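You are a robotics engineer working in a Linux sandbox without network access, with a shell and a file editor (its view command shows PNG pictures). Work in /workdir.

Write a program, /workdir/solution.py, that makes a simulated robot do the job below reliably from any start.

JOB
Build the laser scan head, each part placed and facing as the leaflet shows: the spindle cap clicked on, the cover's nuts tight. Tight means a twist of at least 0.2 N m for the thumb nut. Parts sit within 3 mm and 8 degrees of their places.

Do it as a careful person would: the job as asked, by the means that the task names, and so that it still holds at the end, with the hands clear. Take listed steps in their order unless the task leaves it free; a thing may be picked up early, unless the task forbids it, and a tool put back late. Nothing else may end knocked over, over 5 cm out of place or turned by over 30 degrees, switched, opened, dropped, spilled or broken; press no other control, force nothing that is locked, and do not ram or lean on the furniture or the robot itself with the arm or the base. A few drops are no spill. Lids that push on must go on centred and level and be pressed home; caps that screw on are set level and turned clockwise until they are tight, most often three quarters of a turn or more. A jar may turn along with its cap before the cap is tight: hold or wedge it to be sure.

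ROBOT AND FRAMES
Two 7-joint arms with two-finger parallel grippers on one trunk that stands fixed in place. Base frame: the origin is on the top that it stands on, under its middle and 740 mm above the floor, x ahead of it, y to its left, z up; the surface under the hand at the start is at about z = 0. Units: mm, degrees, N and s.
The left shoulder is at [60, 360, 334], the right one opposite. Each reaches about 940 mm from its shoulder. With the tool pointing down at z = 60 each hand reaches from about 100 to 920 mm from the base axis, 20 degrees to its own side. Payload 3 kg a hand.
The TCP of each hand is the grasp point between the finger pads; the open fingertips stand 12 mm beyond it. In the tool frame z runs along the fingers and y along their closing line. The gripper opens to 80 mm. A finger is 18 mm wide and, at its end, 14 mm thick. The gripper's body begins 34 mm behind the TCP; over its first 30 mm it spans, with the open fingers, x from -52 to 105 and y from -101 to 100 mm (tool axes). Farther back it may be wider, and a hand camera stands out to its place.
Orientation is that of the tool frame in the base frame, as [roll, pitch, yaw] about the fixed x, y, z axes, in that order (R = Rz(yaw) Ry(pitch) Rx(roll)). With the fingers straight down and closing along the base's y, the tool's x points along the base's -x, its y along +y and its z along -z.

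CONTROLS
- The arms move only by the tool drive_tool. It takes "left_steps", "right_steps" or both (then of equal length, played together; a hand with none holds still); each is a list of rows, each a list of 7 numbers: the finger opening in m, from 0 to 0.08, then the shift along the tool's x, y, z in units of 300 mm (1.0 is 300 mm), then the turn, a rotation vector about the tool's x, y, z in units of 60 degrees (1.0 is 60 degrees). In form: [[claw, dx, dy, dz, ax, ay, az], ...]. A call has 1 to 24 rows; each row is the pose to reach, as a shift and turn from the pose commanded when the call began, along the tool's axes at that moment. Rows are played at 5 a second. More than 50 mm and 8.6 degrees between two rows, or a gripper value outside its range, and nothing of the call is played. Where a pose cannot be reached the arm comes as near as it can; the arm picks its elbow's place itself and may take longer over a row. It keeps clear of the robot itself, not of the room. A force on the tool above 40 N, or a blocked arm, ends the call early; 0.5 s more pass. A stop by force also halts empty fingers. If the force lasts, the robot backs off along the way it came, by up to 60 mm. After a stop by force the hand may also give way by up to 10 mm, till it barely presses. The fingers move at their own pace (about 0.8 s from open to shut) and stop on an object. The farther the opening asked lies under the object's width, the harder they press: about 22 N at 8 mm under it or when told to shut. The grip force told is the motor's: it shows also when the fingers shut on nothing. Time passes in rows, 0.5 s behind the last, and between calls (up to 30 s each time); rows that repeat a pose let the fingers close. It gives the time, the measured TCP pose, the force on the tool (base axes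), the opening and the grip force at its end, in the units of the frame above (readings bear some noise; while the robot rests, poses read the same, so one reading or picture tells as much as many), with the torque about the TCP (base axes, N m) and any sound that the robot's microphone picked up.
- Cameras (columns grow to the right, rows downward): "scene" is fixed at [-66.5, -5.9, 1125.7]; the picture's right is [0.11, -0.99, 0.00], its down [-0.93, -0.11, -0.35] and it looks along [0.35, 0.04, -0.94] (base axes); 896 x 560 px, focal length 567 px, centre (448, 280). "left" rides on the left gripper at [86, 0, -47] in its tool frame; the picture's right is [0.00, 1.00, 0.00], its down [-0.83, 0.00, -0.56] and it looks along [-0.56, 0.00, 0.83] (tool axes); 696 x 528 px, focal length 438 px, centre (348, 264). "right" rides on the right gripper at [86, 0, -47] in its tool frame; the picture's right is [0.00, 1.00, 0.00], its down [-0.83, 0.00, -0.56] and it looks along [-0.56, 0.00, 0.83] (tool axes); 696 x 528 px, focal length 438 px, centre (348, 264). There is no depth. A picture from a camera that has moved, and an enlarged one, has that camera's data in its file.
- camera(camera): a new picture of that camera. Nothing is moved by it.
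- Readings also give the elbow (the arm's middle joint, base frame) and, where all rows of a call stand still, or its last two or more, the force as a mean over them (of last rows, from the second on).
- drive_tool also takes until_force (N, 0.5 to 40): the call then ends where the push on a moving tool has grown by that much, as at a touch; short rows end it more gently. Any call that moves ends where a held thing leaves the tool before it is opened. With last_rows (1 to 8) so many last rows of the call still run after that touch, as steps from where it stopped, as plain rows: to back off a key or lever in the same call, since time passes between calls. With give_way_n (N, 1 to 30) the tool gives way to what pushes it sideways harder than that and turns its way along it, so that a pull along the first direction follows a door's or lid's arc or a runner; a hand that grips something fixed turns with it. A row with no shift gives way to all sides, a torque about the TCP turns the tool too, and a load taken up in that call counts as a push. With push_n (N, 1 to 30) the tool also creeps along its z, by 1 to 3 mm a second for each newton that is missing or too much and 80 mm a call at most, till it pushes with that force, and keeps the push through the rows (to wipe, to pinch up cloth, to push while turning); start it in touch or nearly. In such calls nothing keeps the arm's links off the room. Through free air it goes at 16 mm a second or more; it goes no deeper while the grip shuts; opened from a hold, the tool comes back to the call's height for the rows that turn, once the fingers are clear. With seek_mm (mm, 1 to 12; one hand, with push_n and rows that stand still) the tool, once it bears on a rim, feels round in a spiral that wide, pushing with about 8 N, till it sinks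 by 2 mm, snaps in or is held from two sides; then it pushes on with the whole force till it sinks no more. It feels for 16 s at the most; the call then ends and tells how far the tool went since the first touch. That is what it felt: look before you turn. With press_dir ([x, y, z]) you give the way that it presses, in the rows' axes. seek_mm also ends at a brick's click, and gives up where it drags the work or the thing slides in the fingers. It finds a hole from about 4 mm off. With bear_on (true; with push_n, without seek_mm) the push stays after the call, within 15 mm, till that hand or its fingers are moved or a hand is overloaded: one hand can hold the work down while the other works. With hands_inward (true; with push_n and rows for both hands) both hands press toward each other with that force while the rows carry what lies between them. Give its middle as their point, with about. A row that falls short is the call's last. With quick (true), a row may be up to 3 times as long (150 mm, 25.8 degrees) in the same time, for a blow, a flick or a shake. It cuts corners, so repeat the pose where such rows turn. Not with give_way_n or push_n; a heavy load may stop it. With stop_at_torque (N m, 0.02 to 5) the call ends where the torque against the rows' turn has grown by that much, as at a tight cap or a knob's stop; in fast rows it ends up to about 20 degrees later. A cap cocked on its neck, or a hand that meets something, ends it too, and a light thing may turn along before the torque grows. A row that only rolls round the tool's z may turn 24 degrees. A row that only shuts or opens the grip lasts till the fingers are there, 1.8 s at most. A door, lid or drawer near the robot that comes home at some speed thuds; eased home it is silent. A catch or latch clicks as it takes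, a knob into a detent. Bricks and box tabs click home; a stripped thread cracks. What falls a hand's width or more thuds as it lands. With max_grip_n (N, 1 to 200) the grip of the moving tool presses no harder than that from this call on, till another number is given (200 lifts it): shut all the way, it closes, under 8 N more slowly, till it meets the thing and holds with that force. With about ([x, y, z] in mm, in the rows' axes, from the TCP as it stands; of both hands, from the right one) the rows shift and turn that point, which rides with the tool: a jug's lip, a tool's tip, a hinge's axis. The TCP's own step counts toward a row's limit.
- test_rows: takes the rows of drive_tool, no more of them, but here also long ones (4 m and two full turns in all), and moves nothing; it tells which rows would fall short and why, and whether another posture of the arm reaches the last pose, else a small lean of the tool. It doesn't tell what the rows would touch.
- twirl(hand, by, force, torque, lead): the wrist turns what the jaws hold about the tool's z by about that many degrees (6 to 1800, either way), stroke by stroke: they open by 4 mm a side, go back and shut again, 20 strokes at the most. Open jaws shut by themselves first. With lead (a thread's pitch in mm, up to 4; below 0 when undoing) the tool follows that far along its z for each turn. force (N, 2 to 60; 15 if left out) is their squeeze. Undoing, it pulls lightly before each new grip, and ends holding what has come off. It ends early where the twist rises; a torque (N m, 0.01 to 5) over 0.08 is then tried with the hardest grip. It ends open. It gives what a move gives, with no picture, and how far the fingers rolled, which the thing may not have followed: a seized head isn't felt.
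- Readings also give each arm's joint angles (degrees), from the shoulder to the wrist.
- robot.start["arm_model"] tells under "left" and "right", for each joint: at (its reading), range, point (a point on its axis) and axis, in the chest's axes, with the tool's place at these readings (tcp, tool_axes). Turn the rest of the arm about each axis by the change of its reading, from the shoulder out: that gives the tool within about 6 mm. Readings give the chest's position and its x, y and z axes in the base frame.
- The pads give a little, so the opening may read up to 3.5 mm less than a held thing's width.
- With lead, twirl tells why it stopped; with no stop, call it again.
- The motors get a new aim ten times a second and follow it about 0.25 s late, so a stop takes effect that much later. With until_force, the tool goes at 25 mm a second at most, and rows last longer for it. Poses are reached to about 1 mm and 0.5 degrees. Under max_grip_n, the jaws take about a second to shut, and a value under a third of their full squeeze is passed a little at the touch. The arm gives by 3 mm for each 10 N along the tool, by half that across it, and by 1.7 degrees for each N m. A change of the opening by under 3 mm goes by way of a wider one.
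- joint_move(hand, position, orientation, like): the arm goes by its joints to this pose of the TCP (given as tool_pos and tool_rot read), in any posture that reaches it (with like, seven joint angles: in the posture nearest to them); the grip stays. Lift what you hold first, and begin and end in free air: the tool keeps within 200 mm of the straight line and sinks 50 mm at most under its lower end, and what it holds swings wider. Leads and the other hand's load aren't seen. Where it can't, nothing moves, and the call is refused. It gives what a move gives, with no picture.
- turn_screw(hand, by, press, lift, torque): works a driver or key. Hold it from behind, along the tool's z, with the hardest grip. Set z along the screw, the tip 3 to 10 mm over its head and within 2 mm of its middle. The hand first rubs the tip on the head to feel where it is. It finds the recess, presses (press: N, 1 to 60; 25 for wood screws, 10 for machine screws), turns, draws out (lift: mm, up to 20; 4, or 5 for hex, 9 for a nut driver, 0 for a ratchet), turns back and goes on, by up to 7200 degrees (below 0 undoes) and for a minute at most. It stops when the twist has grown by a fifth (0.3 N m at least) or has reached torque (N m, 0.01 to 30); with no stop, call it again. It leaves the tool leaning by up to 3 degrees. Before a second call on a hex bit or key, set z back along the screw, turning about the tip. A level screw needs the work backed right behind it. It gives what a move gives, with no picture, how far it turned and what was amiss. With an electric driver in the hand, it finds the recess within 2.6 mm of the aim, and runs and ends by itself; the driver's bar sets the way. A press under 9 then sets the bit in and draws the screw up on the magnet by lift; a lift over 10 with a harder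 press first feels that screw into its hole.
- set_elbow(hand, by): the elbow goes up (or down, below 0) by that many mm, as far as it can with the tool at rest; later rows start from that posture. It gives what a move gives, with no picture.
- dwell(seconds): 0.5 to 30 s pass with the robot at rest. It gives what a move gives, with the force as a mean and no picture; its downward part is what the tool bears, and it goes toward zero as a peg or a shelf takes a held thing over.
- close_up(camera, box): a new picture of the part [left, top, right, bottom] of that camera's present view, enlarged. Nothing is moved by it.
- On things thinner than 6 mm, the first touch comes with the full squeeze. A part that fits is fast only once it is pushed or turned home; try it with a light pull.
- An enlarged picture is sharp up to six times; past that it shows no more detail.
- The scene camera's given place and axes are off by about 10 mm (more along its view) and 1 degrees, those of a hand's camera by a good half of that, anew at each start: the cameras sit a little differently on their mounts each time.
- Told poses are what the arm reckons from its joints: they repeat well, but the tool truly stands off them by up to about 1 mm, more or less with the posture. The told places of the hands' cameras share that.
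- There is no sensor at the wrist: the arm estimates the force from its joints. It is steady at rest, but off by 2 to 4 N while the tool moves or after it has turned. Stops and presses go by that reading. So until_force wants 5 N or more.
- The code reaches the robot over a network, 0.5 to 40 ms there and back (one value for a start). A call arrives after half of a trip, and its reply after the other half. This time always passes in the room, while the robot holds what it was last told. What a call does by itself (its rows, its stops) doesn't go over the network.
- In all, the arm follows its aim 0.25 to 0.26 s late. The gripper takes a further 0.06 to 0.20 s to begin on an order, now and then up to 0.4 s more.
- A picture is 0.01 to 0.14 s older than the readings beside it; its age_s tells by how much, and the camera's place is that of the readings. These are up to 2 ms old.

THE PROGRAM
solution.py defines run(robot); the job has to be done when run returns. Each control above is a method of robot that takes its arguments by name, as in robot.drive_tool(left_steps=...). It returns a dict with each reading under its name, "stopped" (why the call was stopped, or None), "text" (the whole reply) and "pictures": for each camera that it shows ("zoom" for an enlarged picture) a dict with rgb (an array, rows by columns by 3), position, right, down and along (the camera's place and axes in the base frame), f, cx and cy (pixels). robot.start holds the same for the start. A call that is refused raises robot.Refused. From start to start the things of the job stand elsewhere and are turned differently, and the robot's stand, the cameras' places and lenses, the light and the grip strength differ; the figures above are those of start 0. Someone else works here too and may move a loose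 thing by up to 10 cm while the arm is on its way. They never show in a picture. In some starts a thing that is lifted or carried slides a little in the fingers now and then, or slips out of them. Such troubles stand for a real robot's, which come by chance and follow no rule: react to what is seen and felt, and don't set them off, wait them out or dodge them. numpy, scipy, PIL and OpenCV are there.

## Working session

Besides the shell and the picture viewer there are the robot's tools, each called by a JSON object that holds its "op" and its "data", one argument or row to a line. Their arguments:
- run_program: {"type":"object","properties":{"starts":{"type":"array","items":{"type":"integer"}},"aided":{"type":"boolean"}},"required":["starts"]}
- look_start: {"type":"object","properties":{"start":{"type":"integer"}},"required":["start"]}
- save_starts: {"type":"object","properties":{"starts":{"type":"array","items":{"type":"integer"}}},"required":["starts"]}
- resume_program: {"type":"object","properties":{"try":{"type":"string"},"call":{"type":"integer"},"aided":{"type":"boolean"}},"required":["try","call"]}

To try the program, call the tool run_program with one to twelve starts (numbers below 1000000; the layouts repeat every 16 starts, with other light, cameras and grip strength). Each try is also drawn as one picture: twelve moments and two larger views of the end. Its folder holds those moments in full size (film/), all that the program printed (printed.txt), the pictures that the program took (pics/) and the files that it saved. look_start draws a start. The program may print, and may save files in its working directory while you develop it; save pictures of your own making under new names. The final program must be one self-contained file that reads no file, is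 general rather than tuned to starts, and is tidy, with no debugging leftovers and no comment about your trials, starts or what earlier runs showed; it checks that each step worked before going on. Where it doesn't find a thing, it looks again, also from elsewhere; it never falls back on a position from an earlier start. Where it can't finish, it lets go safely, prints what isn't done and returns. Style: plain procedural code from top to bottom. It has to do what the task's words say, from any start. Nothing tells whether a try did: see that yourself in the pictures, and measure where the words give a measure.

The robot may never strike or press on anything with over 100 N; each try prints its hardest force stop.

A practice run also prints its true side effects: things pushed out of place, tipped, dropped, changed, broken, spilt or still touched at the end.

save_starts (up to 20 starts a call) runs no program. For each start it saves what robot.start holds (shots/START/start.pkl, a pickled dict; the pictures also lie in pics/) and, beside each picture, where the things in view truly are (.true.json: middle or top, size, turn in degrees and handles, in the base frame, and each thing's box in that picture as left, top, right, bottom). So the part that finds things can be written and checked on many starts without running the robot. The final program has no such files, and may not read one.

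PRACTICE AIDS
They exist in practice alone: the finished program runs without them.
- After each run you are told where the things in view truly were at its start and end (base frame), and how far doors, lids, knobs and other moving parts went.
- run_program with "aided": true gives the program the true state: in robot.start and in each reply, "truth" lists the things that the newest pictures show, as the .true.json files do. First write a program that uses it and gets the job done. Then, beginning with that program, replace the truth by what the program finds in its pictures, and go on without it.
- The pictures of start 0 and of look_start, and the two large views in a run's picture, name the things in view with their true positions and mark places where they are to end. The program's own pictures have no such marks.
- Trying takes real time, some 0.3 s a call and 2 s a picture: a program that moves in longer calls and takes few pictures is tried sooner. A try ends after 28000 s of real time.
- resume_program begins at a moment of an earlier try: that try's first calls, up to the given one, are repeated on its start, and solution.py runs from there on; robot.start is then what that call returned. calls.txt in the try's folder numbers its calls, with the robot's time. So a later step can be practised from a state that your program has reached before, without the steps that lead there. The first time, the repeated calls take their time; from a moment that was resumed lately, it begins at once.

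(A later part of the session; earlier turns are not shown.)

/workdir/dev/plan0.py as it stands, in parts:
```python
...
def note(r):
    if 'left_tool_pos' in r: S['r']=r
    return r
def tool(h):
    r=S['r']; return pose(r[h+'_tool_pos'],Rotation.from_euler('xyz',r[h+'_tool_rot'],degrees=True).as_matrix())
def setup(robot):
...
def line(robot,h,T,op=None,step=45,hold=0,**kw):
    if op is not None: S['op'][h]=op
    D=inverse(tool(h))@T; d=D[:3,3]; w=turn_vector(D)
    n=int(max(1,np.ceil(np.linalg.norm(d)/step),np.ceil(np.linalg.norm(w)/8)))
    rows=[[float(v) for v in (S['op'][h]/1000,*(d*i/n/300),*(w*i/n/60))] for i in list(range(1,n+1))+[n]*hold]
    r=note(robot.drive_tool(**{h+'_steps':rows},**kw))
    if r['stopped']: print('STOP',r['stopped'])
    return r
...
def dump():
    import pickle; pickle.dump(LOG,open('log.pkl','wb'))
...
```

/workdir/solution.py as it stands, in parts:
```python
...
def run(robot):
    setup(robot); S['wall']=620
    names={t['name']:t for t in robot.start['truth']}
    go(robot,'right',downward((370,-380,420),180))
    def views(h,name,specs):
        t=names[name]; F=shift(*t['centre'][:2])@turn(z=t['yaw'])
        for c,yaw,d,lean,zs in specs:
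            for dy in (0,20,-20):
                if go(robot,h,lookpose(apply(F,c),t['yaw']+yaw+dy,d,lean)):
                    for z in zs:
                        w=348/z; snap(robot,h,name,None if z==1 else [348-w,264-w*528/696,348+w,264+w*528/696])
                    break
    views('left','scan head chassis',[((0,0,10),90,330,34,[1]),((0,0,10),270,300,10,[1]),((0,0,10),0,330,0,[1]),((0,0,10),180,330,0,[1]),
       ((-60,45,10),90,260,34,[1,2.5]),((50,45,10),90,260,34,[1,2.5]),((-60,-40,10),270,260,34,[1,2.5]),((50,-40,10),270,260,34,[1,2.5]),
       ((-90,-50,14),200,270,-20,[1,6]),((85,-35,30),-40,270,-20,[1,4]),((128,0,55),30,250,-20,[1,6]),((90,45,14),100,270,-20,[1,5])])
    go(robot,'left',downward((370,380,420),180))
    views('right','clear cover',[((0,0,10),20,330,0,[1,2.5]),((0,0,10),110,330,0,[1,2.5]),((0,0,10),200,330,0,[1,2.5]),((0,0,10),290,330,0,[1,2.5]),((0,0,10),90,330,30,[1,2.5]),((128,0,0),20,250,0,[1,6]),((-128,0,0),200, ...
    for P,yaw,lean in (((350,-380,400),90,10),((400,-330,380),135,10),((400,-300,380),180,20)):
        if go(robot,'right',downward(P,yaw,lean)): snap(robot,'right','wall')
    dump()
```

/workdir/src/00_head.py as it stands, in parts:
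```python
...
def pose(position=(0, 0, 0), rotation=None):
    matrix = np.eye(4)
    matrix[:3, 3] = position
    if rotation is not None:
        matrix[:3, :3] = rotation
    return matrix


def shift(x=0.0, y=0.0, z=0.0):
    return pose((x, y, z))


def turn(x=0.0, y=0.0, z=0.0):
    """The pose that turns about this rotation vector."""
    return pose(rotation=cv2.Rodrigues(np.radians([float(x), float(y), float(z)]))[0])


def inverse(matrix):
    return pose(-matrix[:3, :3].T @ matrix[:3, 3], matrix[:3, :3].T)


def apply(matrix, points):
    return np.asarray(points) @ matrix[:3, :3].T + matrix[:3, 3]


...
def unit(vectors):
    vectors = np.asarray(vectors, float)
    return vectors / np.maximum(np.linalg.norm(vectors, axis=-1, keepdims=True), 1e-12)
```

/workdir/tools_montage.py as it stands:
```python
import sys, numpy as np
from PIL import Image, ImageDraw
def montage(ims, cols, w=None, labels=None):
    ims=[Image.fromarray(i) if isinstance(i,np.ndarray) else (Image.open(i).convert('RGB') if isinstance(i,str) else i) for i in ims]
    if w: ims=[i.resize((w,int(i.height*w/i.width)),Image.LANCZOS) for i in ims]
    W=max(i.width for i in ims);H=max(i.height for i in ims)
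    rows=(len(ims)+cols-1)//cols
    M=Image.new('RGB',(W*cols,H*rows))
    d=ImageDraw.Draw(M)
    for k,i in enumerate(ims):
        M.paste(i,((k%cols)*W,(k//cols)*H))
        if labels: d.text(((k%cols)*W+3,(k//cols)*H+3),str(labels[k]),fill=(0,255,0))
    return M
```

View /workdir/view/a.png

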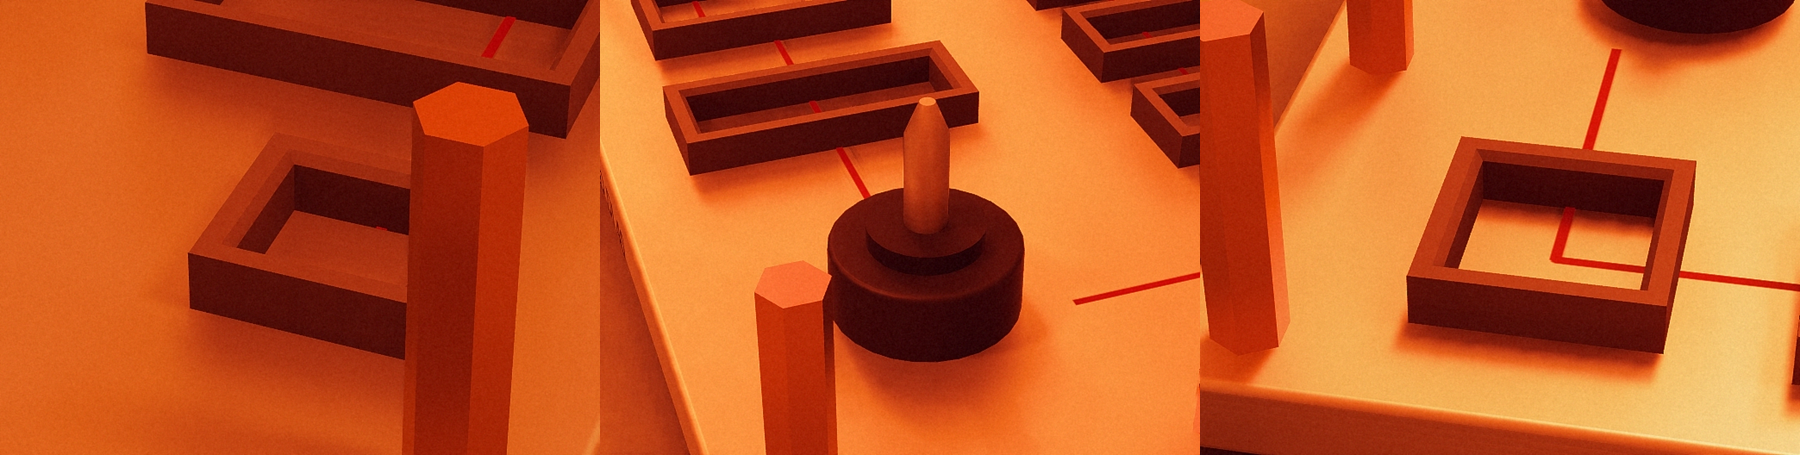

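View /workdir/view/b.png

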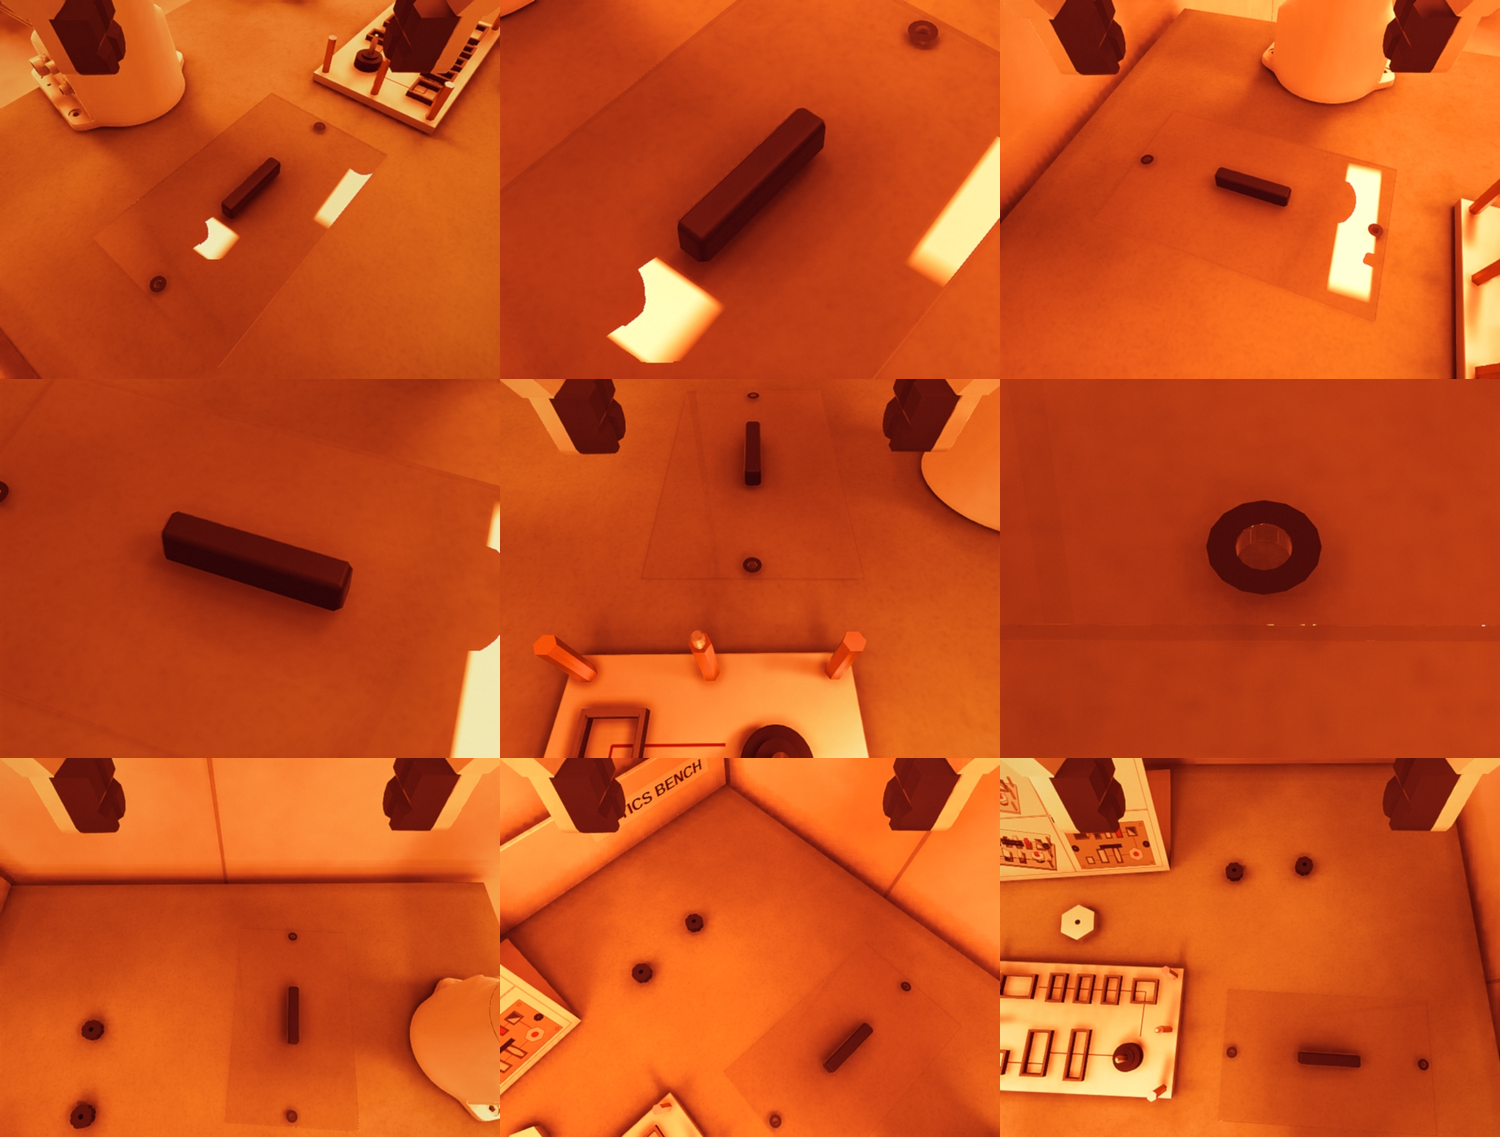

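```bash
cd /workdir; python3 -c "
exec(open('src/00_head.py').read())
import pickle
from PIL import Image,ImageDraw
L=pickle.load(open('runs/007_start1/log.pkl','rb'))
p=L[0]['pic']; F=shift(337,-59)@turn(z=-92)
s=5
X,Y=np.meshgrid(np.arange(-150,150,1/s),np.arange(95,-95,-1/s))
P=apply(F,np.stack([X,Y,0*X+17],-1))-p['position']
z=P@p['along'];u=P@p['right']/z*p['f']+p['cx']-.5;v=P@p['down']/z*p['f']+p['cy']-.5
im=Image.fromarray(cv2.remap(p['rgb'],u.astype('f'),v.astype('f'),cv2.INTER_CUBIC)); d=ImageDraw.Draw(im)
for x in range(-140,150,20): d.line([((x+150)*s,0),((x+150)*s,950)],fill=(0,120,255)); d.text(((x+150)*s+2,2),str(x),fill='white')
for y in range(-80,90,20): d.line([(0,(95-y)*s),(1500,(95-y)*s)],fill=(0,120,255)); d.text((2,(95-y)*s),str(y),fill='white')
im.save('view/a.png')
"
```

```text
(no output)
```

View /workdir/view/a.png

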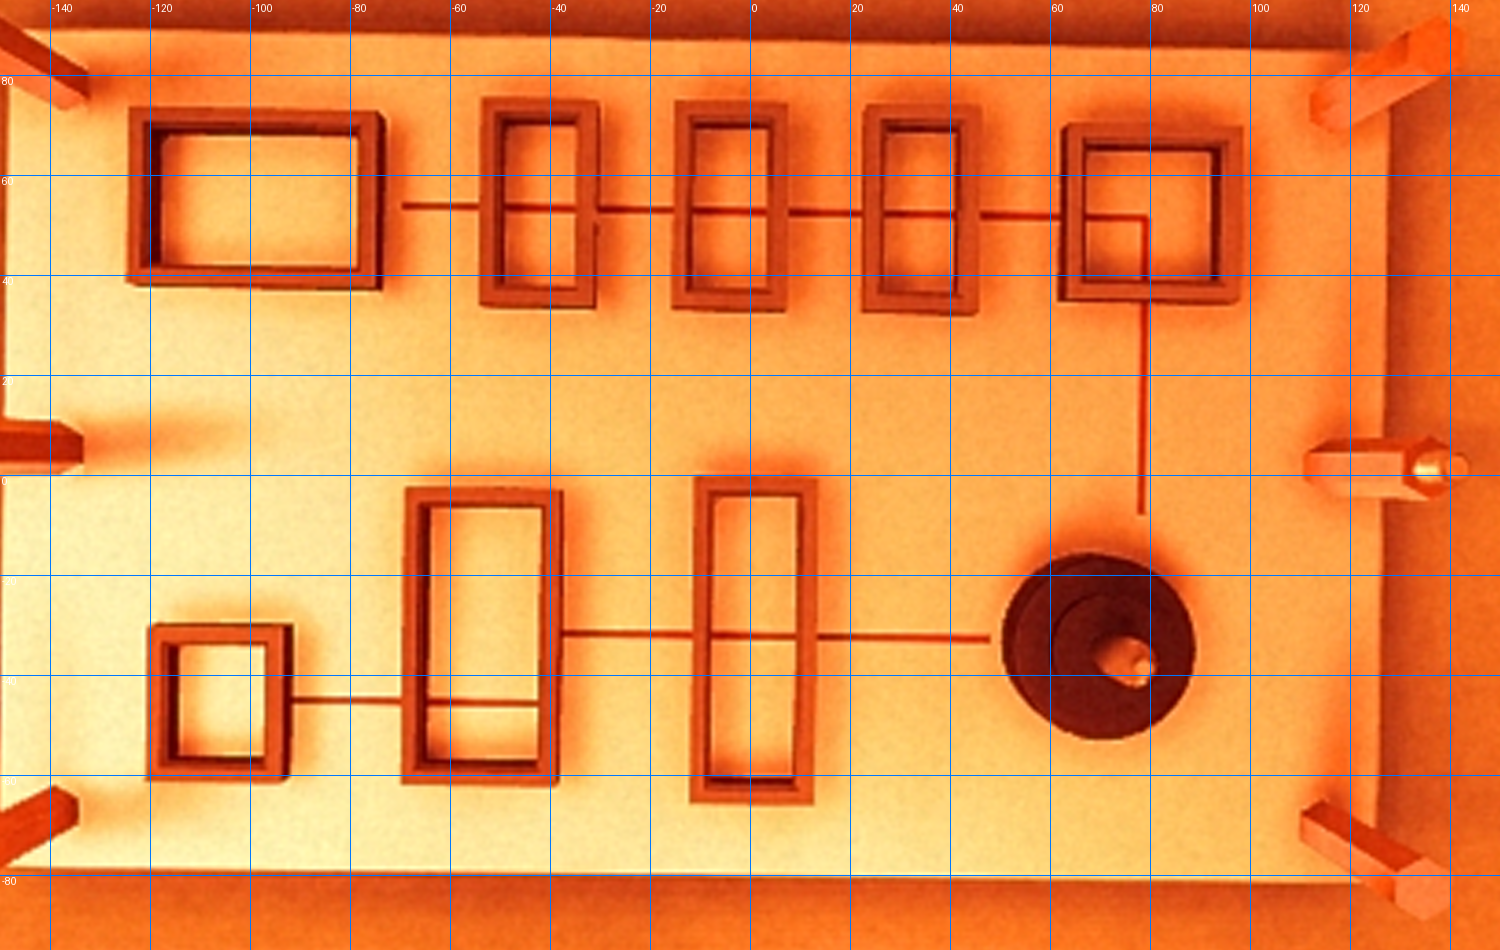

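```bash
cd /workdir; cat > src/10_shapes.py <<'E'
# ---------------------------------------------------------------- shapes

BLACK, WHITE, RED, BRASS, GREY, MIRROR = range(6)


def box(x, y, z):
    return np.array([(a, b, c) for a in x for b in y for c in z], float)


def ring(radius, count=24, start=0.0):
    angles = np.radians(start + np.arange(count) * 360 / count)
    return radius * np.c_[np.cos(angles), np.sin(angles)]


def prism(outline, levels, axis=2):
    """Corners of an outline that is drawn out along an axis; the outline lies in the two other axes."""
    return np.vstack([np.insert(np.array(outline, float), axis, level, 1) for level in levels])


def frame(x, y, half_x, half_y, wall, chamfer, floor, top):
    """The four walls of a pocket."""
    section = [(0, floor), (0, top - chamfer), (chamfer, top), (wall, top), (wall, floor)]
    signs = [(1, 1), (-1, 1), (-1, -1), (1, -1)]
    return [(np.array([(x + a * (half_x + out), y + b * (half_y + out), z) for a, b in pair for out, z in section]), GREY)
            for pair in zip(signs, signs[1:] + signs[:1])]


def build(solids, spacing=2.0):
    """A model of a thing from convex solids (corners, colour): planes, points on edges, points on faces."""
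    planes, starts, edges, skin, ends = [], [], [], [], []
    first = 0
    for corners, colour in solids:
        hull = ConvexHull(corners)
        starts.append(sum(map(len, planes)))
        planes.append(np.unique(hull.equations.round(5) + 0.0, axis=0))
        for face, (simplex, neighbours) in enumerate(zip(hull.simplices, hull.neighbors)):
            normal = hull.equations[face, :3]
            a, b, c = corners[simplex]
            count = np.linalg.norm(np.cross(b - a, c - a)) / 2 / (1.6 * spacing) ** 2
            for k in range(int(count + (face * 0.618) % 1)):
                u, v = (0.5 + (k + face) * 0.7549) % 1, (0.5 + (k + face) * 0.5698) % 1
                u, v = (1 - u, 1 - v) if u + v > 1 else (u, v)
                skin.append((*(a + u * (b - a) + v * (c - a)), *normal, colour))
            for k, other in enumerate(neighbours):
                beside = hull.equations[other, :3]
                pair = np.delete(simplex, k)
                a, b = corners[pair]
                length = np.linalg.norm(b - a)
                if other > face and normal @ beside < 0.9999 and length > 0.6:
                    count = max(1, round(length / spacing))
                    for share in (np.arange(count) + 0.5) / count:
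                        edges.append((*(a + share * (b - a)), *(b - a) / length, *normal, *beside, length / count, colour))
                        ends.append((*(pair + first), share))
        first += len(corners)
    edges, skin = np.array(edges), np.array(skin)
    corners = np.vstack([c for c, _ in solids])
    return {"planes": np.vstack(planes), "starts": np.array(starts), "corners": corners, "ends": np.array(ends),
            "points": edges[:, :3], "tangents": edges[:, 3:6], "faces": edges[:, 6:12].reshape(-1, 2, 3),
            "lengths": edges[:, 12], "colours": edges[:, 13].astype(int),
            "skin": skin[:, :3], "skin normals": skin[:, 3:6], "skin colours": skin[:, 6].astype(int),
            "middle": (corners.min(0) + corners.max(0)) / 2, "radius": np.linalg.norm(np.ptp(corners, axis=0)) / 2}


def hidden(model, points, eye):
    """Which points the model hides from the eye; all in the model's frame."""
    rays = unit(eye - points).astype(np.float32)
    planes = model["planes"].astype(np.float32)
    outside = points.astype(np.float32) @ planes[:, :3].T + planes[:, 3] + 0.02
    rate = rays @ planes[:, :3].T
    with np.errstate(divide="ignore", invalid="ignore"):
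        reach = -outside / rate
    enter = np.maximum.reduceat(np.where(rate < 0, reach, 0), model["starts"], 1)
    leave = np.minimum.reduceat(np.where(rate >= 0, reach, 1e6), model["starts"], 1)
    return (leave > np.maximum(enter, 0)).any(1)


def shown_edges(model, eye):
    """Indices of the edge points that the eye sees: sharp edges, and blunt ones where they are the outline."""
    facing = np.einsum("nk,nfk->nf", unit(eye - model["points"]), model["faces"]) > 0.0
    sharp = (model["faces"][:, 0] * model["faces"][:, 1]).sum(1) < 0.8
    shown = np.flatnonzero((facing.sum(1) == 1) | (sharp & facing.all(1)))
    return shown[~hidden(model, model["points"][shown], eye)]

E
cat > dev/dims.py <<'E'
def chassis_solids(d):
    S=[(box((-140,140),(-85,85),(0,d['pl'])),WHITE)]
    for n,(hx,hy) in dict(las=(20,13),col=(7,16),sli=(7,16),sha=(7,16),cor=(13,13),sen=(9,11),slo=(11,25),len=(8,28)).items():
        S+=frame(d[n+'x'],d[n+'y'],hx+d['play'],hy+d['play'],d['wall'],d['ch'],d['pl'],d['top'])
    for sx in (-1,1):
        for sy in (-1,1): S.append((prism(ring(d['pr'],6,d['pa'])+(sx*d['px'],sy*d['py']),(d['pl'],d['ph'])),BRASS))
        S.append((prism(ring(d['pr'],6,d['pa'])+(sx*d['sx'],0),(d['pl'],d['ph'])),BRASS))
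        S.append((prism(ring(d['sr'],12)+(sx*d['sx'],0),(d['ph'],d['sh'])),WHITE))
    c=(d['mx'],d['my'])
    S.append((prism(ring(d['mr'])+c,(d['pl'],d['mh'])),BLACK))
    S.append((prism(ring(d['hr'])+c,(d['mh'],d['hh'])),BLACK))
    S.append((np.vstack([prism(ring(d['ar'],16)+c,(d['hh'],d['ah'])),prism(ring(d['tr'],16)+c,(d['th'],))]),WHITE))
    return S
D={}
D['scan head chassis']=(chassis_solids,dict(pl=10,play=0.5,wall=4,ch=2,top=18,lasx=-89,lasy=50,colx=-31,coly=50,slix=7,sliy=50,shax=45,shay=50,corx=91,cory=50,senx=-95,seny=-50,slox=-43,sloy=-36,lenx=12,leny=-36,
   pr=6,pa=30,px=128,py=73,sx=128,ph=60,sr=3,sh=72,mx=80,my=-36,mr=18,mh=24,hr=11,hh=28,ar=4,ah=48,tr=1.5,th=55))
def laser(d):
    S=[(box((-d['hx'],d['hx']),(-d['hy'],d['hy']),(0,d['h'])),BLACK),(prism(ring(d['nr'])+(0,d['nz']),(d['hx'],d['nl']),0),BRASS)]
    for k in range(6):
        x=d['f0']+k*d['fp']; S.append((box((x-d['ft'],x+d['ft']),(-d['fy'],d['fy']),(d['h'],d['fh'])),BLACK))
    S.append((prism([(d['tx']-d['tw'],d['t0']),(d['tx']+d['tw'],d['t0']),(d['tx'],d['t1'])],(-d['hy']-.1,-d['hy']),1),WHITE))
    return S
D['laser module']=(laser,dict(hx=20,hy=13,h=36,nr=7.5,nz=25,nl=30,f0=-16.5,fp=6.6,ft=1.1,fy=12.5,fh=41,tx=0,tw=10,t0=12,t1=31))
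def arch(w,z,r,n=13):
    a=np.linspace(0,np.pi,n); return np.vstack([[(-w,0),(w,0)],np.c_[w*np.cos(a),z+r*np.sin(a)]])
D['collimator lens']=(lambda d:[(prism(arch(d['hy'],d['z'],d['r']),(-d['hx'],d['hx']),0),BLACK),(prism(ring(d['lr'])+(0,d['lz']),(-d['hx']-.1,d['hx']+.1),0),WHITE)],dict(hx=7,hy=16,z=25,r=16,lr=11.5,lz=25))
D['slit plate']=(lambda d:[(box((-d['hx'],d['hx']),(-d['hy'],d['hy']),(0,d['h'])),WHITE),(box((-d['hx']-.1,d['hx']+.1),(-d['w'],d['w']),(d['z0'],d['z1'])),BLACK)],dict(hx=7,hy=16,h=42,w=8,z0=23.5,z1=26.5))
D['beam shaper']=(lambda d:[(box((-d['hx'],d['hx']),(-d['hy'],d['hy']),(0,d['h'])),RED),(box((-d['hx']-.3,d['hx']+.3),(-d['w'],d['w']),(d['z0'],d['z1'])),WHITE)],dict(hx=7,hy=16,h=36,w=11,z0=20,z1=30))
D['corner mirror']=(lambda d:[(box((-d['a'],d['a']),(-d['a'],d['a']),(0,d['b'])),WHITE),(prism([(d['a'],d['a']),(-d['a'],d['a']),(d['a'],-d['a'])],(d['b'],d['h'])),BLACK),
    (apply(turn(z=45),box((-d['t'],0),(-d['w'],d['w']),(d['z0'],d['z1']))),MIRROR)],dict(a=13,b=10,h=40,t=0.5,w=15,z0=13,z1=37))
def lens(d):
    y=np.linspace(-1,1,11); x=d['e']+(d['m']-d['e'])*(1-y*y)
    return [(box((-d['hx'],d['hx']),(-d['hy'],d['hy']),(0,d['b'])),RED),(prism(np.vstack([np.c_[x,y*d['l']],np.c_[-x,y*d['l']]]),(d['b'],d['h'])),WHITE)]
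D['scan lens']=(lens,dict(hx=8,hy=28,b=12,h=35,e=3,m=7.8,l=27.5))
def sloped(d):
    at=lambda s,o:(-d['hx']+2*d['hx']*s+o*.7,d['h']+(d['l']-d['h'])*s+o*.7)
    return [(prism([(-d['hx'],0),(d['hx'],0),(d['hx'],d['l']),(-d['hx'],d['h'])],(-d['hy'],d['hy']),1),BLACK),(prism([at(s,o) for s in (d['s0'],d['s1']) for o in (0,d['t'])],(-d['w'],d['w']),1),MIRROR)]
D['sloped mirror']=(sloped,dict(hx=11,hy=25,h=36,l=14,s0=.08,s1=.92,t=.5,w=22.5))
D['beam sensor']=(lambda d:[(box((-d['hx'],d['hx']),(-d['hy'],d['hy']),(0,d['h'])),WHITE),(prism(ring(d['r'])+(0,d['z']),(d['hx'],d['l']),0),BLACK)],dict(hx=9,hy=11,h=32,r=6,z=25,l=15))
D['polygon mirror']=(lambda d:[(prism(ring(d['r'],6,30),(0,d['h'])),MIRROR),(prism(ring(d['hr'],16),(-.1,d['h']+.1)),BLACK)],dict(r=27,h=14,hr=4.3))
D['spindle cap']=(lambda d:[(prism(ring(d['r']),(0,d['h'])),RED)],dict(r=10,h=14))
D['thumb nut']=(lambda d:[(prism(ring(d['r']),(d['b'],d['h'])),BLACK),(prism(ring(d['c']),(0,d['b'])),BRASS),(prism(ring(d['hr'],16),(d['h'],d['h']+.1)),BLACK)],dict(r=13.4,b=5,h=18,c=9.5,hr=3.3))
D['clear cover']=(lambda d:[(box((-d['l'],d['l']),(-d['w'],d['w']),(d['t'],d['h'])),BLACK)]+[(prism(ring(d['r'],16)+(s*d['x'],0),(d['t']-.1,d['t'])),BLACK) for s in (-1,1)]+[(prism(ring(d['hr'],16)+(s*d['x'],0),(d['t'],d['t']+.1)),MIRROR) for s in (-1,1)],dict(l=40,w=8,t=4,h=24,r=8,x=128,hr=4))
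E
cat > src/20_edges.py <<'E'
# ---------------------------------------------------------------- fitting models to the edges in pictures

def project(view, points):
    """Pixels of points that are given in the camera's frame."""
    return points[..., :2] / np.maximum(points[..., 2:], 1.0) * view["f"] + view["centre"]


def sample(image, pixels):
    flat = pixels.reshape(len(pixels), -1, 2).astype(np.float32)
    values = cv2.remap(image, flat, None, cv2.INTER_LINEAR, borderMode=cv2.BORDER_REPLICATE)
    return values.reshape(*pixels.shape[:-1], *image.shape[2:])


def edge_points(view, model, placed, screens=()):
    """The model's edge points that show in the view, with their pixels and normals there.

    placed is the model's pose in the camera's frame; screens are (model, pose) of things that may hide it.
    """
    shown = shown_edges(model, inverse(placed)[:3, 3])
    points = apply(placed, model["points"][shown])
    pixels = project(view, points)
    height, width = view["image"].shape[:2]
    keep = (points[:, 2] > 20) & (pixels > 3).all(1) & (pixels < (width - 4, height - 4)).all(1)
    for screen, where in screens:
        if keep.any():
            back = inverse(where)
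            keep[keep] = ~hidden(screen, apply(back, points[keep]), back[:3, 3])
    along = project(view, points + 0.1 * model["tangents"][shown] @ placed[:3, :3].T) - pixels
    keep &= np.linalg.norm(along, axis=1) > 0.02 * view["f"] / points[:, 2]
    along = unit(along[keep])
    return shown[keep], pixels[keep], np.c_[-along[:, 1], along[:, 0]]


def edges_across(view, pixels, normals, reach):
    """Up to three edges that cross each normal: their offsets from the pixel and their strengths (0 to 1)."""
    offsets = np.arange(-int(reach) - 3, int(reach) + 3.1, 0.5)
    along = np.c_[normals[:, 1], -normals[:, 0]]
    line = pixels[:, None] + offsets[:, None] * normals[:, None]
    profile = sum(sample(view["image"], line + side * along[:, None]) for side in (-1.5, 0, 1.5)) / 3
    step = np.linalg.norm(profile[:, 4:] - profile[:, :-4], axis=2)
    level = np.linalg.norm(profile[:, 2:-2], axis=2)
    before, here, after = step[:, :-2], step[:, 1:-1], step[:, 2:]
    contrast = np.where((here > before) & (here >= after), here / (view["noise"] + 0.04 * level[:, 1:-1]), 0)
    best = np.argsort(-contrast, 1)[:, :3]
    before, here, after, contrast = (np.take_along_axis(a, best, 1) for a in (before, here, after, contrast))
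    fine = 0.25 * (after - before) / np.maximum(2 * here - before - after, 1e-3)
    return offsets[3:-3][best] + np.clip(fine, -0.25, 0.25), contrast ** 2 / (contrast ** 2 + 4) * (contrast > 0.8)


def fit(model, views, place, spread, reaches, screens=None):
    """Finds the numbers for which place(numbers, view), a pose in the view's camera, lays the model on the edges.

    spread tells how far from zero each number may be expected, reaches how far to search (mm) in each round.
    Returns the numbers, the share of the edge points that lie on an edge, and the numbers' uncertainty.
    """
    spread = np.array(spread, float)
    numbers = np.zeros(len(spread))
    for reach in reaches:
        found = []
        for view in views:
            placed = place(numbers, view)
            shown, pixels, normals = edge_points(view, model, placed, screens(view) if screens else ())
            if len(shown) > 3:
                points = model["points"][shown]
                scale = view["f"] / np.median(apply(placed, points)[:, 2])
                width = np.clip(reach * scale, 1.5, 40)
                slopes = [((project(view, apply(place(numbers + nudge, view), points)) - pixels) * normals).sum(1) * 100
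                          for nudge in np.eye(len(spread)) / 100]
                found.append((np.array(slopes).T, *edges_across(view, pixels, normals, width), np.full(len(shown), width)))
        if not found:
            return numbers, 0.0, spread
        slopes, offsets, strengths, widths = (np.concatenate(column) for column in zip(*found))
        change = np.zeros(len(spread))
        for share in (0.6, 0.45, 0.35, 0.3, 0.3):
            misses = offsets - (slopes @ change)[:, None]
            blur = np.maximum(share * widths, 0.6)
            belief = strengths * np.exp(-0.5 * (misses / blur[:, None]) ** 2)
            weights = belief / (belief.sum(1, keepdims=True) + 0.15) / blur[:, None] ** 2 / 4
            firmness = slopes.T @ (slopes * weights.sum(1)[:, None]) + np.diag(spread ** -2.0)
            change += np.linalg.solve(firmness, slopes.T @ (weights * misses).sum(1) - (numbers + change) / spread ** 2)
        numbers = numbers + change
    near = np.abs(offsets - (slopes @ change)[:, None]) < np.maximum(1.0, 0.5 * widths[:, None])
    return numbers, float(np.minimum(1, 2 * (strengths * near).max(1)).mean()), np.sqrt(np.diag(np.linalg.inv(firmness)))

E
cat > dev/devlib.py <<'E'
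import pickle,sys,glob,time,json
for f in ['src/00_head.py','src/10_shapes.py','src/20_edges.py','dev/dims.py']: exec(open(f).read())
from tools_montage import *
np.set_printoptions(precision=2,suppress=True,linewidth=170)
def told_tool(r,h): return pose(r[h+'_tool_pos'],Rotation.from_euler('xyz',r[h+'_tool_rot'],degrees=True).as_matrix())
def mkview(l):
    p=l['pic']; R=Rotation.from_matrix(np.array([p['right'],p['down'],p['along']]).T).as_matrix()
    im=cv2.GaussianBlur(p['rgb'].astype(np.float32),(0,0),0.6)
    return dict(camera=pose(p['position'],R),f=p['f'],centre=np.array([p['cx'],p['cy']])-.5,image=im,noise=2.5,rgb=p['rgb'],tag=l['tag'],hand=l['cam'],read=l['read'])
def six(x): return shift(*x[:3])@turn(*x[3:6])
def overlay(view,items,crop=None,scale=1):
    im=view['rgb'].copy()
    if scale!=1: im=cv2.resize(im,None,fx=scale,fy=scale,interpolation=cv2.INTER_CUBIC)
    allp=[]
    for model,placed in items:
        s,px,n=edge_points(view,model,placed); px=(px+.5)*scale-.5; allp.append(px)
        for p,k in zip(px,n):
            t=np.array([k[1],-k[0]])*1.2
            cv2.line(im,tuple(((p-t)*16).astype(int)),tuple(((p+t)*16).astype(int)),(0,255,255),1,cv2.LINE_AA,4)
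    if crop and allp and len(allp[0]):
        a=np.vstack(allp); lo=np.maximum(a.min(0)-crop,0).astype(int); hi=(a.max(0)+crop).astype(int); im=im[lo[1]:hi[1],lo[0]:hi[0]]
    return im
def fit_dims(name,groups,reaches,fixed=(),sig=3,free_view=0.4):
    """groups: list of (views, object pose); each view gets a small pose error of its own"""
    fn,d=D[name]; d=dict(d); keys=[k for k in d if k not in fixed]
    V=[(v,T) for vs,T in groups for v in vs]
    P=[inverse(v['camera']@v.get('mount',np.eye(4)))@T for v,T in V]
    for reach in reaches:
        M=build(fn(d),1.0 if name!='scan head chassis' else 2.0); C=M['corners']; e=M['ends']; ia,ib,t=e[:,0].astype(int),e[:,1].astype(int),e[:,2:]
        dC=[(np.vstack([c for c,_ in fn({**d,k:d[k]+1e-3})])-C)/1e-3 for k in keys]
        n=len(keys)+6*len(V); rows=[]
        for i,(v,T) in enumerate(V):
            s,px,nm=edge_points(v,M,P[i])
            if len(s)<5: continue
            pts=M['points'][s]; J=np.zeros((len(s),n))
            for j,dc in enumerate(dC): J[:,j]=((project(v,apply(P[i],pts+.01*(dc[ia[s]]*(1-t[s])+dc[ib[s]]*t[s])))-px)*nm).sum(1)*100
            for j in range(6): J[:,len(keys)+6*i+j]=((project(v,apply(P[i]@six(np.eye(6)[j]*.01),pts))-px)*nm).sum(1)*100
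            w=np.clip(reach*v['f']/P[i][2,3],1.5,40)
            rows.append((J,*edges_across(v,px,nm,w),np.full(len(s),w)))
        J,off,st,w=(np.concatenate(c) for c in zip(*rows))
        pri=np.r_[np.full(len(keys),sig),np.tile([3,3,3,free_view,free_view,2],len(V))]**-2.; x=np.zeros(n)
        for sh in (.6,.45,.35,.3,.3):
            m=off-(J@x)[:,None]; b=np.maximum(sh*w,.6); be=st*np.exp(-.5*(m/b[:,None])**2); W=be/(be.sum(1,keepdims=True)+.15)/b[:,None]**2/4
            H=J.T@(J*W.sum(1)[:,None])+np.diag(pri); x+=np.linalg.solve(H,J.T@(W*m).sum(1)-x*pri)
        for j,k in enumerate(keys): d[k]+=x[j]
        for i in range(len(V)): P[i]=P[i]@six(x[len(keys)+6*i:][:6])
    sd=np.sqrt(np.diag(np.linalg.inv(H)))
    print(name,' '.join(f'{k}={d[k]:.2f}'+('?' if sd[j]>.15 else '') for j,k in enumerate(keys)),'rms px',np.sqrt((W*m*m).sum()/W.sum()).round(2))
    return d,build(fn(d)),[v for v,T in V],P
E
cat > dev/t1.py <<'E'
exec(open('dev/devlib.py').read())
t=time.time(); fn,d=D['scan head chassis']; M=build(fn(d),3); print(time.time()-t,len(M['points']),len(M['planes']))
groups=[]
for run,F,hand in (('007_start1',shift(337,-59)@turn(z=-92),'left'),('006_start7',shift(240,-13)@turn(z=8),'left'),('006_start7',shift(240,-13)@turn(z=8),'right'),('004_start4',shift(283,-34)@turn(z=77),'left')):
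    L=pickle.load(open(f'runs/{run}/log.pkl','rb'))
    V=[mkview(l) for l in L if 'chassis' in l['tag'] and l['cam']==hand]
    W=[v for v in V if v['f']<500]
    t=time.time()
    x,q,sd=fit(M,W,lambda x,v:inverse(v['camera']@six(x))@F@shift(x[6],x[7])@turn(z=x[8]),[5,5,5,.6,.6,.6,1,1,1],[14,14,10,8,6,4,3,2,1,1])
    print(run,hand,x,q,time.time()-t)
    for v in V: v['mount']=six(x)
    groups.append((V,F@shift(x[6],x[7])@turn(z=x[8])))
d,M,V,P=fit_dims('scan head chassis',[groups[0],groups[1],groups[3]],[3,2,2,1.5,1,1,.7,.5,.4,.3],fixed=('pa',))
montage([overlay(V[i],[(M,P[i])]) for i in (5,11,13,15)],2).save('view/a.png')
pickle.dump([(g[0][0]['mount'],g[1]) for g in groups],open('dev/mounts.pkl','wb'))
E
python3 dev/t1.py
```

```text
0.14148521423339844 4292 392
007_start1 left [ 5.15  6.03  1.16  0.83  0.77 -0.38 -1.31  0.82 -0.42] 0.519544780254364 3.4115750789642334
006_start7 left [ 1.03  2.26  4.17  0.51 -0.67  0.94  0.81  0.76 -1.02] 0.626991868019104 1.9328694343566895
006_start7 right [ 9.47 -5.09 -0.82  0.63 -0.56  0.34  0.5   1.17 -0.08] 0.6253554821014404 1.0482513904571533
004_start4 left [-6.74 -4.51 -3.32 -0.1   0.19 -0.01 -0.55  0.73  0.67] 0.5992568731307983 3.309772491455078
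scan head chassis pl=11.92 play=0.38 wall=4.11 ch=0.10 top=19.38 lasx=-88.47 lasy=50.24 colx=-32.21 coly=50.24 slix=6.00 sliy=50.23 shax=44.23 shay=50.23 corx=90.45 cory=50.26 senx=-94.51 seny=-50.33 slox=-42.25 sloy=-36.24 lenx=12.03 leny=-36.24 pr=5.55 px=128.67 py=73.39 sx=128.66 ph=60.13 sr=2.00 sh=70.16 mx=80.39 my=-36.21 mr=17.99 mh=25.68 hr=11.00 hh=30.00 ar=4.02 ah=48.86? tr=1.49? th=55.01? rms px 0.46
```

View /workdir/view/a.png

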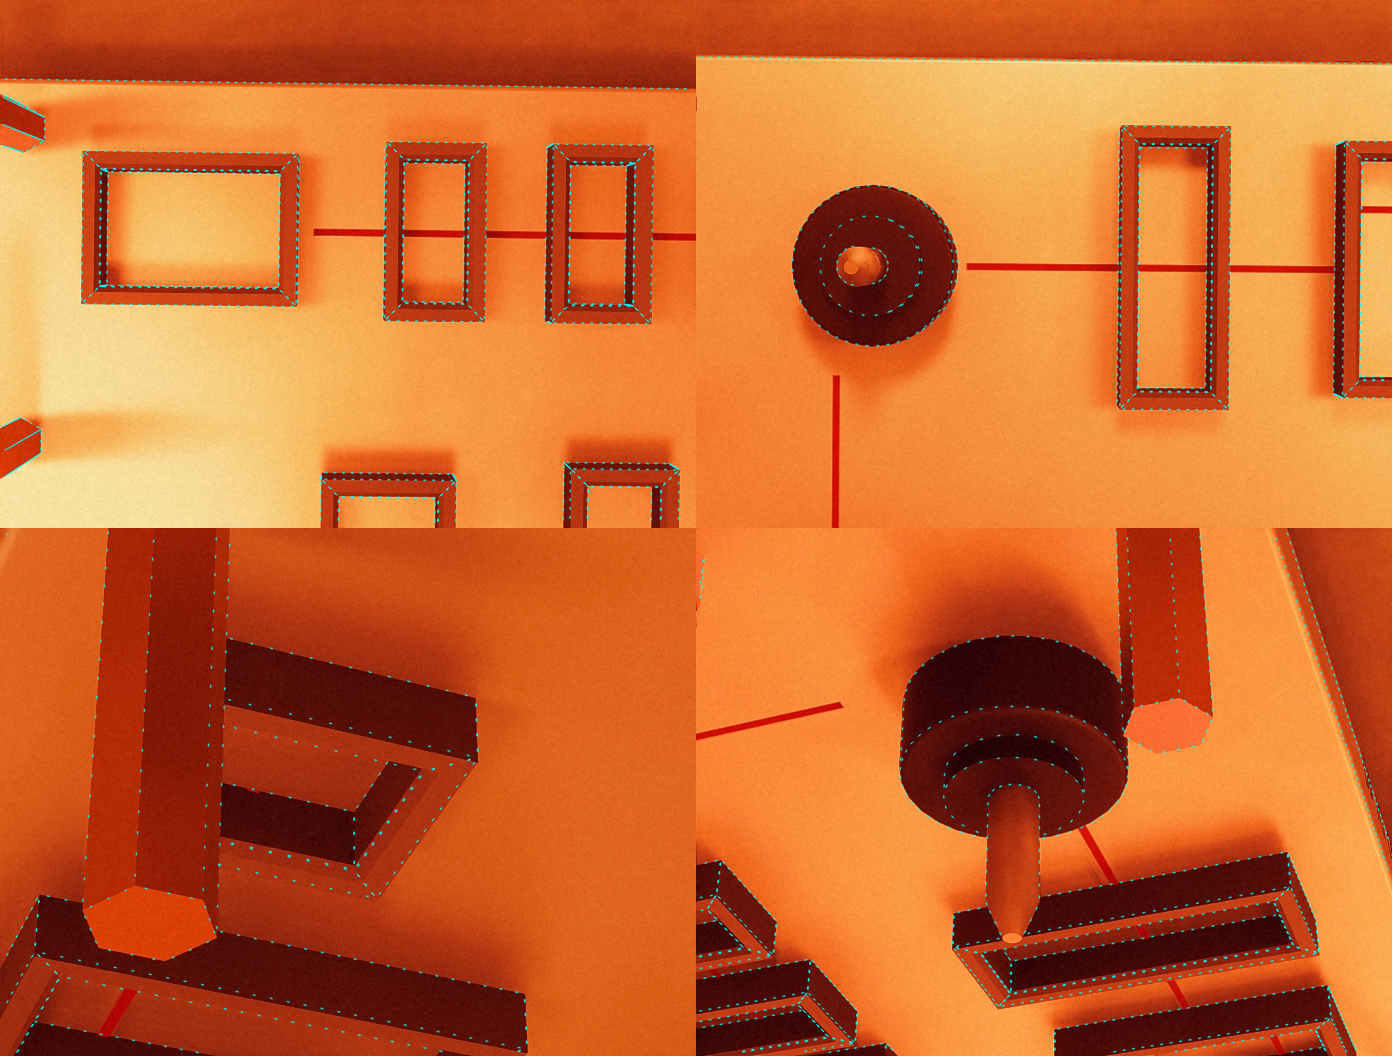

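```bash
cd /workdir; python3 - <<'E'
s=open('dev/dims.py').read()
s=s.replace("S=[(box((-140,140),(-85,85),(0,d['pl'])),WHITE)]","b=d['bv']; S=[(np.vstack([box((-140,140),(-85,85),(d['bz'],d['pl']-b)),box((-140+b,140-b),(-85+b,85-b),(d['pl'],))]),WHITE)]")
s=s.replace("d['wall'],d['ch'],d['pl'],d['top'])","d['wall'],(d['ch'],d['cz']),d['pl'],d['top'])")
s=s.replace("dict(pl=10,play=0.5,wall=4,ch=2,top=18,lasx=-89,lasy=50,colx=-31,coly=50,slix=7,sliy=50,shax=45,shay=50,corx=91,cory=50,senx=-95,seny=-50,slox=-43","dict(bv=.8,bz=.5,cz=2,pl=12,play=0.4,wall=4,ch=2,top=20,lasx=-88,lasy=50,colx=-32,coly=50,slix=6,sliy=50,shax=44,shay=50,corx=90,cory=50,senx=-94,seny=-50,slox=-42")
s=s.replace("pr=6,pa=30","pr=5.5,pa=30").replace("mh=24,hr=11,hh=28,ar=4,ah=48","mh=26,hr=11,hh=30,ar=4,ah=49")
open('dev/dims.py','w').write(s)
s=open('src/10_shapes.py').read()
s=s.replace("(0, top - chamfer), (chamfer, top)","(0, top - chamfer[1]), (chamfer[0], top)")
open('src/10_shapes.py','w').write(s)
s=open('dev/t1.py').read()
s=s.replace("[3,2,2,1.5,1,1,.7,.5,.4,.3],fixed=('pa',)","[1.5,1,1,.7,.5,.4,.3,.3],fixed=('pa','px','py','sx','pl')").replace("montage([overlay","#")
open('dev/t1.py','w').write(s)
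E
python3 dev/t1.py
cat > dev/t2.py <<'E'
exec(open('dev/devlib.py').read())
L=pickle.load(open('runs/006_start7/log.pkl','rb')); mounts=pickle.load(open('dev/mounts.pkl','rb'))
truth={t['name']:t for t in json.load(open('shots/7/pics/000_scene.true.json'))['things'][::-1]}
ims=[]
for name in list(D)[1:]:
    fn,d=D[name]; M=build(fn(d),1.5); t=truth[name]
    V=[mkview(l) for l in L if l['tag']==name]
    for v in V: v['mount']=mounts[1 if v['hand']=='left' else 2][0]
    F=shift(*t['centre'][:2])@turn(z=t['yaw'])@shift(-M['middle'][0])
    x,q,sd=fit(M,V,lambda x,v:inverse(v['camera']@v['mount'])@F@shift(x[0],x[1],x[3])@turn(z=x[2]),[2,2,2,1],[3,3,2,1.5,1])
    F=F@shift(x[0],x[1],x[3])@turn(z=x[2]); print(x,round(q,2))
    fixed={'laser module':('hy',),'collimator lens':('hy',),'slit plate':('hy',),'beam shaper':('hy',),'corner mirror':('a',),'scan lens':('hy',),'sloped mirror':('hy',),'beam sensor':('hy',),'polygon mirror':('r',),'spindle cap':('r',),'thumb nut':('r',),'clear cover':('x',)}[name]
    d,M,V,P=fit_dims(name,[(V,F)],[2,1.5,1,1,.7,.5,.4,.3],fixed=fixed)
    for i in (0,len(V)-2):
        o=overlay(V[i],[(M,P[i])],15)[::-1,::-1]; k=250/max(o.shape[:2]); ims.append(cv2.resize(o,None,fx=k,fy=k,interpolation=cv2.INTER_AREA))
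montage(ims,6).save('view/a.png')
E
python3 dev/t2.py
```

```text
0.14018630981445312 4546 396
007_start1 left [ 5.37  4.48  0.82  0.47  0.73 -0.38 -1.34  0.75 -0.46] 0.6327927112579346 3.631376266479492
006_start7 left [-0.42  1.81  3.78  0.32 -0.4   0.51  0.86  0.74 -0.54] 0.7246796488761902 2.1017870903015137
006_start7 right [12.1  -5.   -1.21  0.51 -1.    0.94  0.49  1.11 -0.87] 0.6946391463279724 1.2084283828735352
004_start4 left [-4.17 -3.25 -4.04 -0.07 -0.24  0.27 -0.42  0.55  0.12] 0.7074037790298462 3.6552584171295166
scan head chassis bv=0.41 bz=0.97 cz=1.25 play=0.41 wall=4.01 ch=1.11 top=20.10 lasx=-88.19 lasy=50.05 colx=-32.11 coly=50.05 slix=5.96 sliy=50.04 shax=44.01 shay=50.04 corx=90.04 cory=50.05 senx=-94.20 seny=-50.14 slox=-42.14 sloy=-36.13 lenx=11.95 leny=-36.11 pr=5.52 ph=60.21 sr=2.03 sh=70.17 mx=80.04 my=-36.04 mr=17.90 mh=25.81 hr=10.95 hh=30.15 ar=4.00 ah=48.99? tr=1.51? th=55.01? rms px 0.43
[-0.47 -1.17 -1.58 -0.7 ] 0.64
laser module hx=20.01 h=36.01 nr=7.98 nz=24.03 nl=29.52 f0=-17.06 fp=6.61 ft=0.88 fy=12.93 fh=39.96 tx=-0.10 tw=10.03 t0=14.69 t1=32.74 rms px 0.45
[ 0.27  0.18 -2.67 -0.55] 0.71
collimator lens hx=7.06 z=24.14 r=15.97 lr=11.09 lz=24.00 rms px 0.39
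[ 1.29  0.03 -2.36 -0.45] 0.65
slit plate hx=7.03 h=41.01 w=8.17 z0=22.24 z1=25.64 rms px 0.19
[ 0.17  0.23 -2.64 -0.4 ] 0.66
beam shaper hx=7.01 h=35.15 w=11.10 z0=19.21 z1=29.52 rms px 0.36
[-0.34 -0.38 -0.94 -0.17] 0.75
corner mirror b=11.03 h=38.97 t=0.78 w=14.98 z0=11.68 z1=35.99 rms px 0.23
[ 1.02  0.16 -0.99  0.23] 0.49
scan lens hx=8.01 b=13.08 h=34.05 e=3.00 m=8.03 l=28.00 rms px 0.24
[-0.21 -0.15 -0.81 -0.41] 0.8
sloped mirror hx=11.00 h=35.02 l=13.01 s0=0.08 s1=0.92 t=0.83 w=23.04 rms px 0.24
[-0.19 -0.37 -2.07 -0.26] 0.72
beam sensor hx=9.01 h=30.99 r=5.94 z=23.00 l=14.50 rms px 0.24
[-0.78  0.07 -1.47 -0.79] 0.74
polygon mirror h=14.00 hr=4.34 rms px 0.24
[-0.22 -0.4  -0.24 -0.45] 0.63
spindle cap h=13.98 rms px 0.16
[0. 0. 0. 0.] 0.0Traceback (most recent call last):
  File "/workdir/dev/t2.py", line 13, in <module>
    d,M,V,P=fit_dims(name,[(V,F)],[2,1.5,1,1,.7,.5,.4,.3],fixed=fixed)
            ~~~~~~~~^^^^^^^^^^^^^^^^^^^^^^^^^^^^^^^^^^^^^^^^^^^^^^^^^^
  File "<string>", line 40, in fit_dims
ValueError: not enough values to unpack (expected 4, got 0)
```

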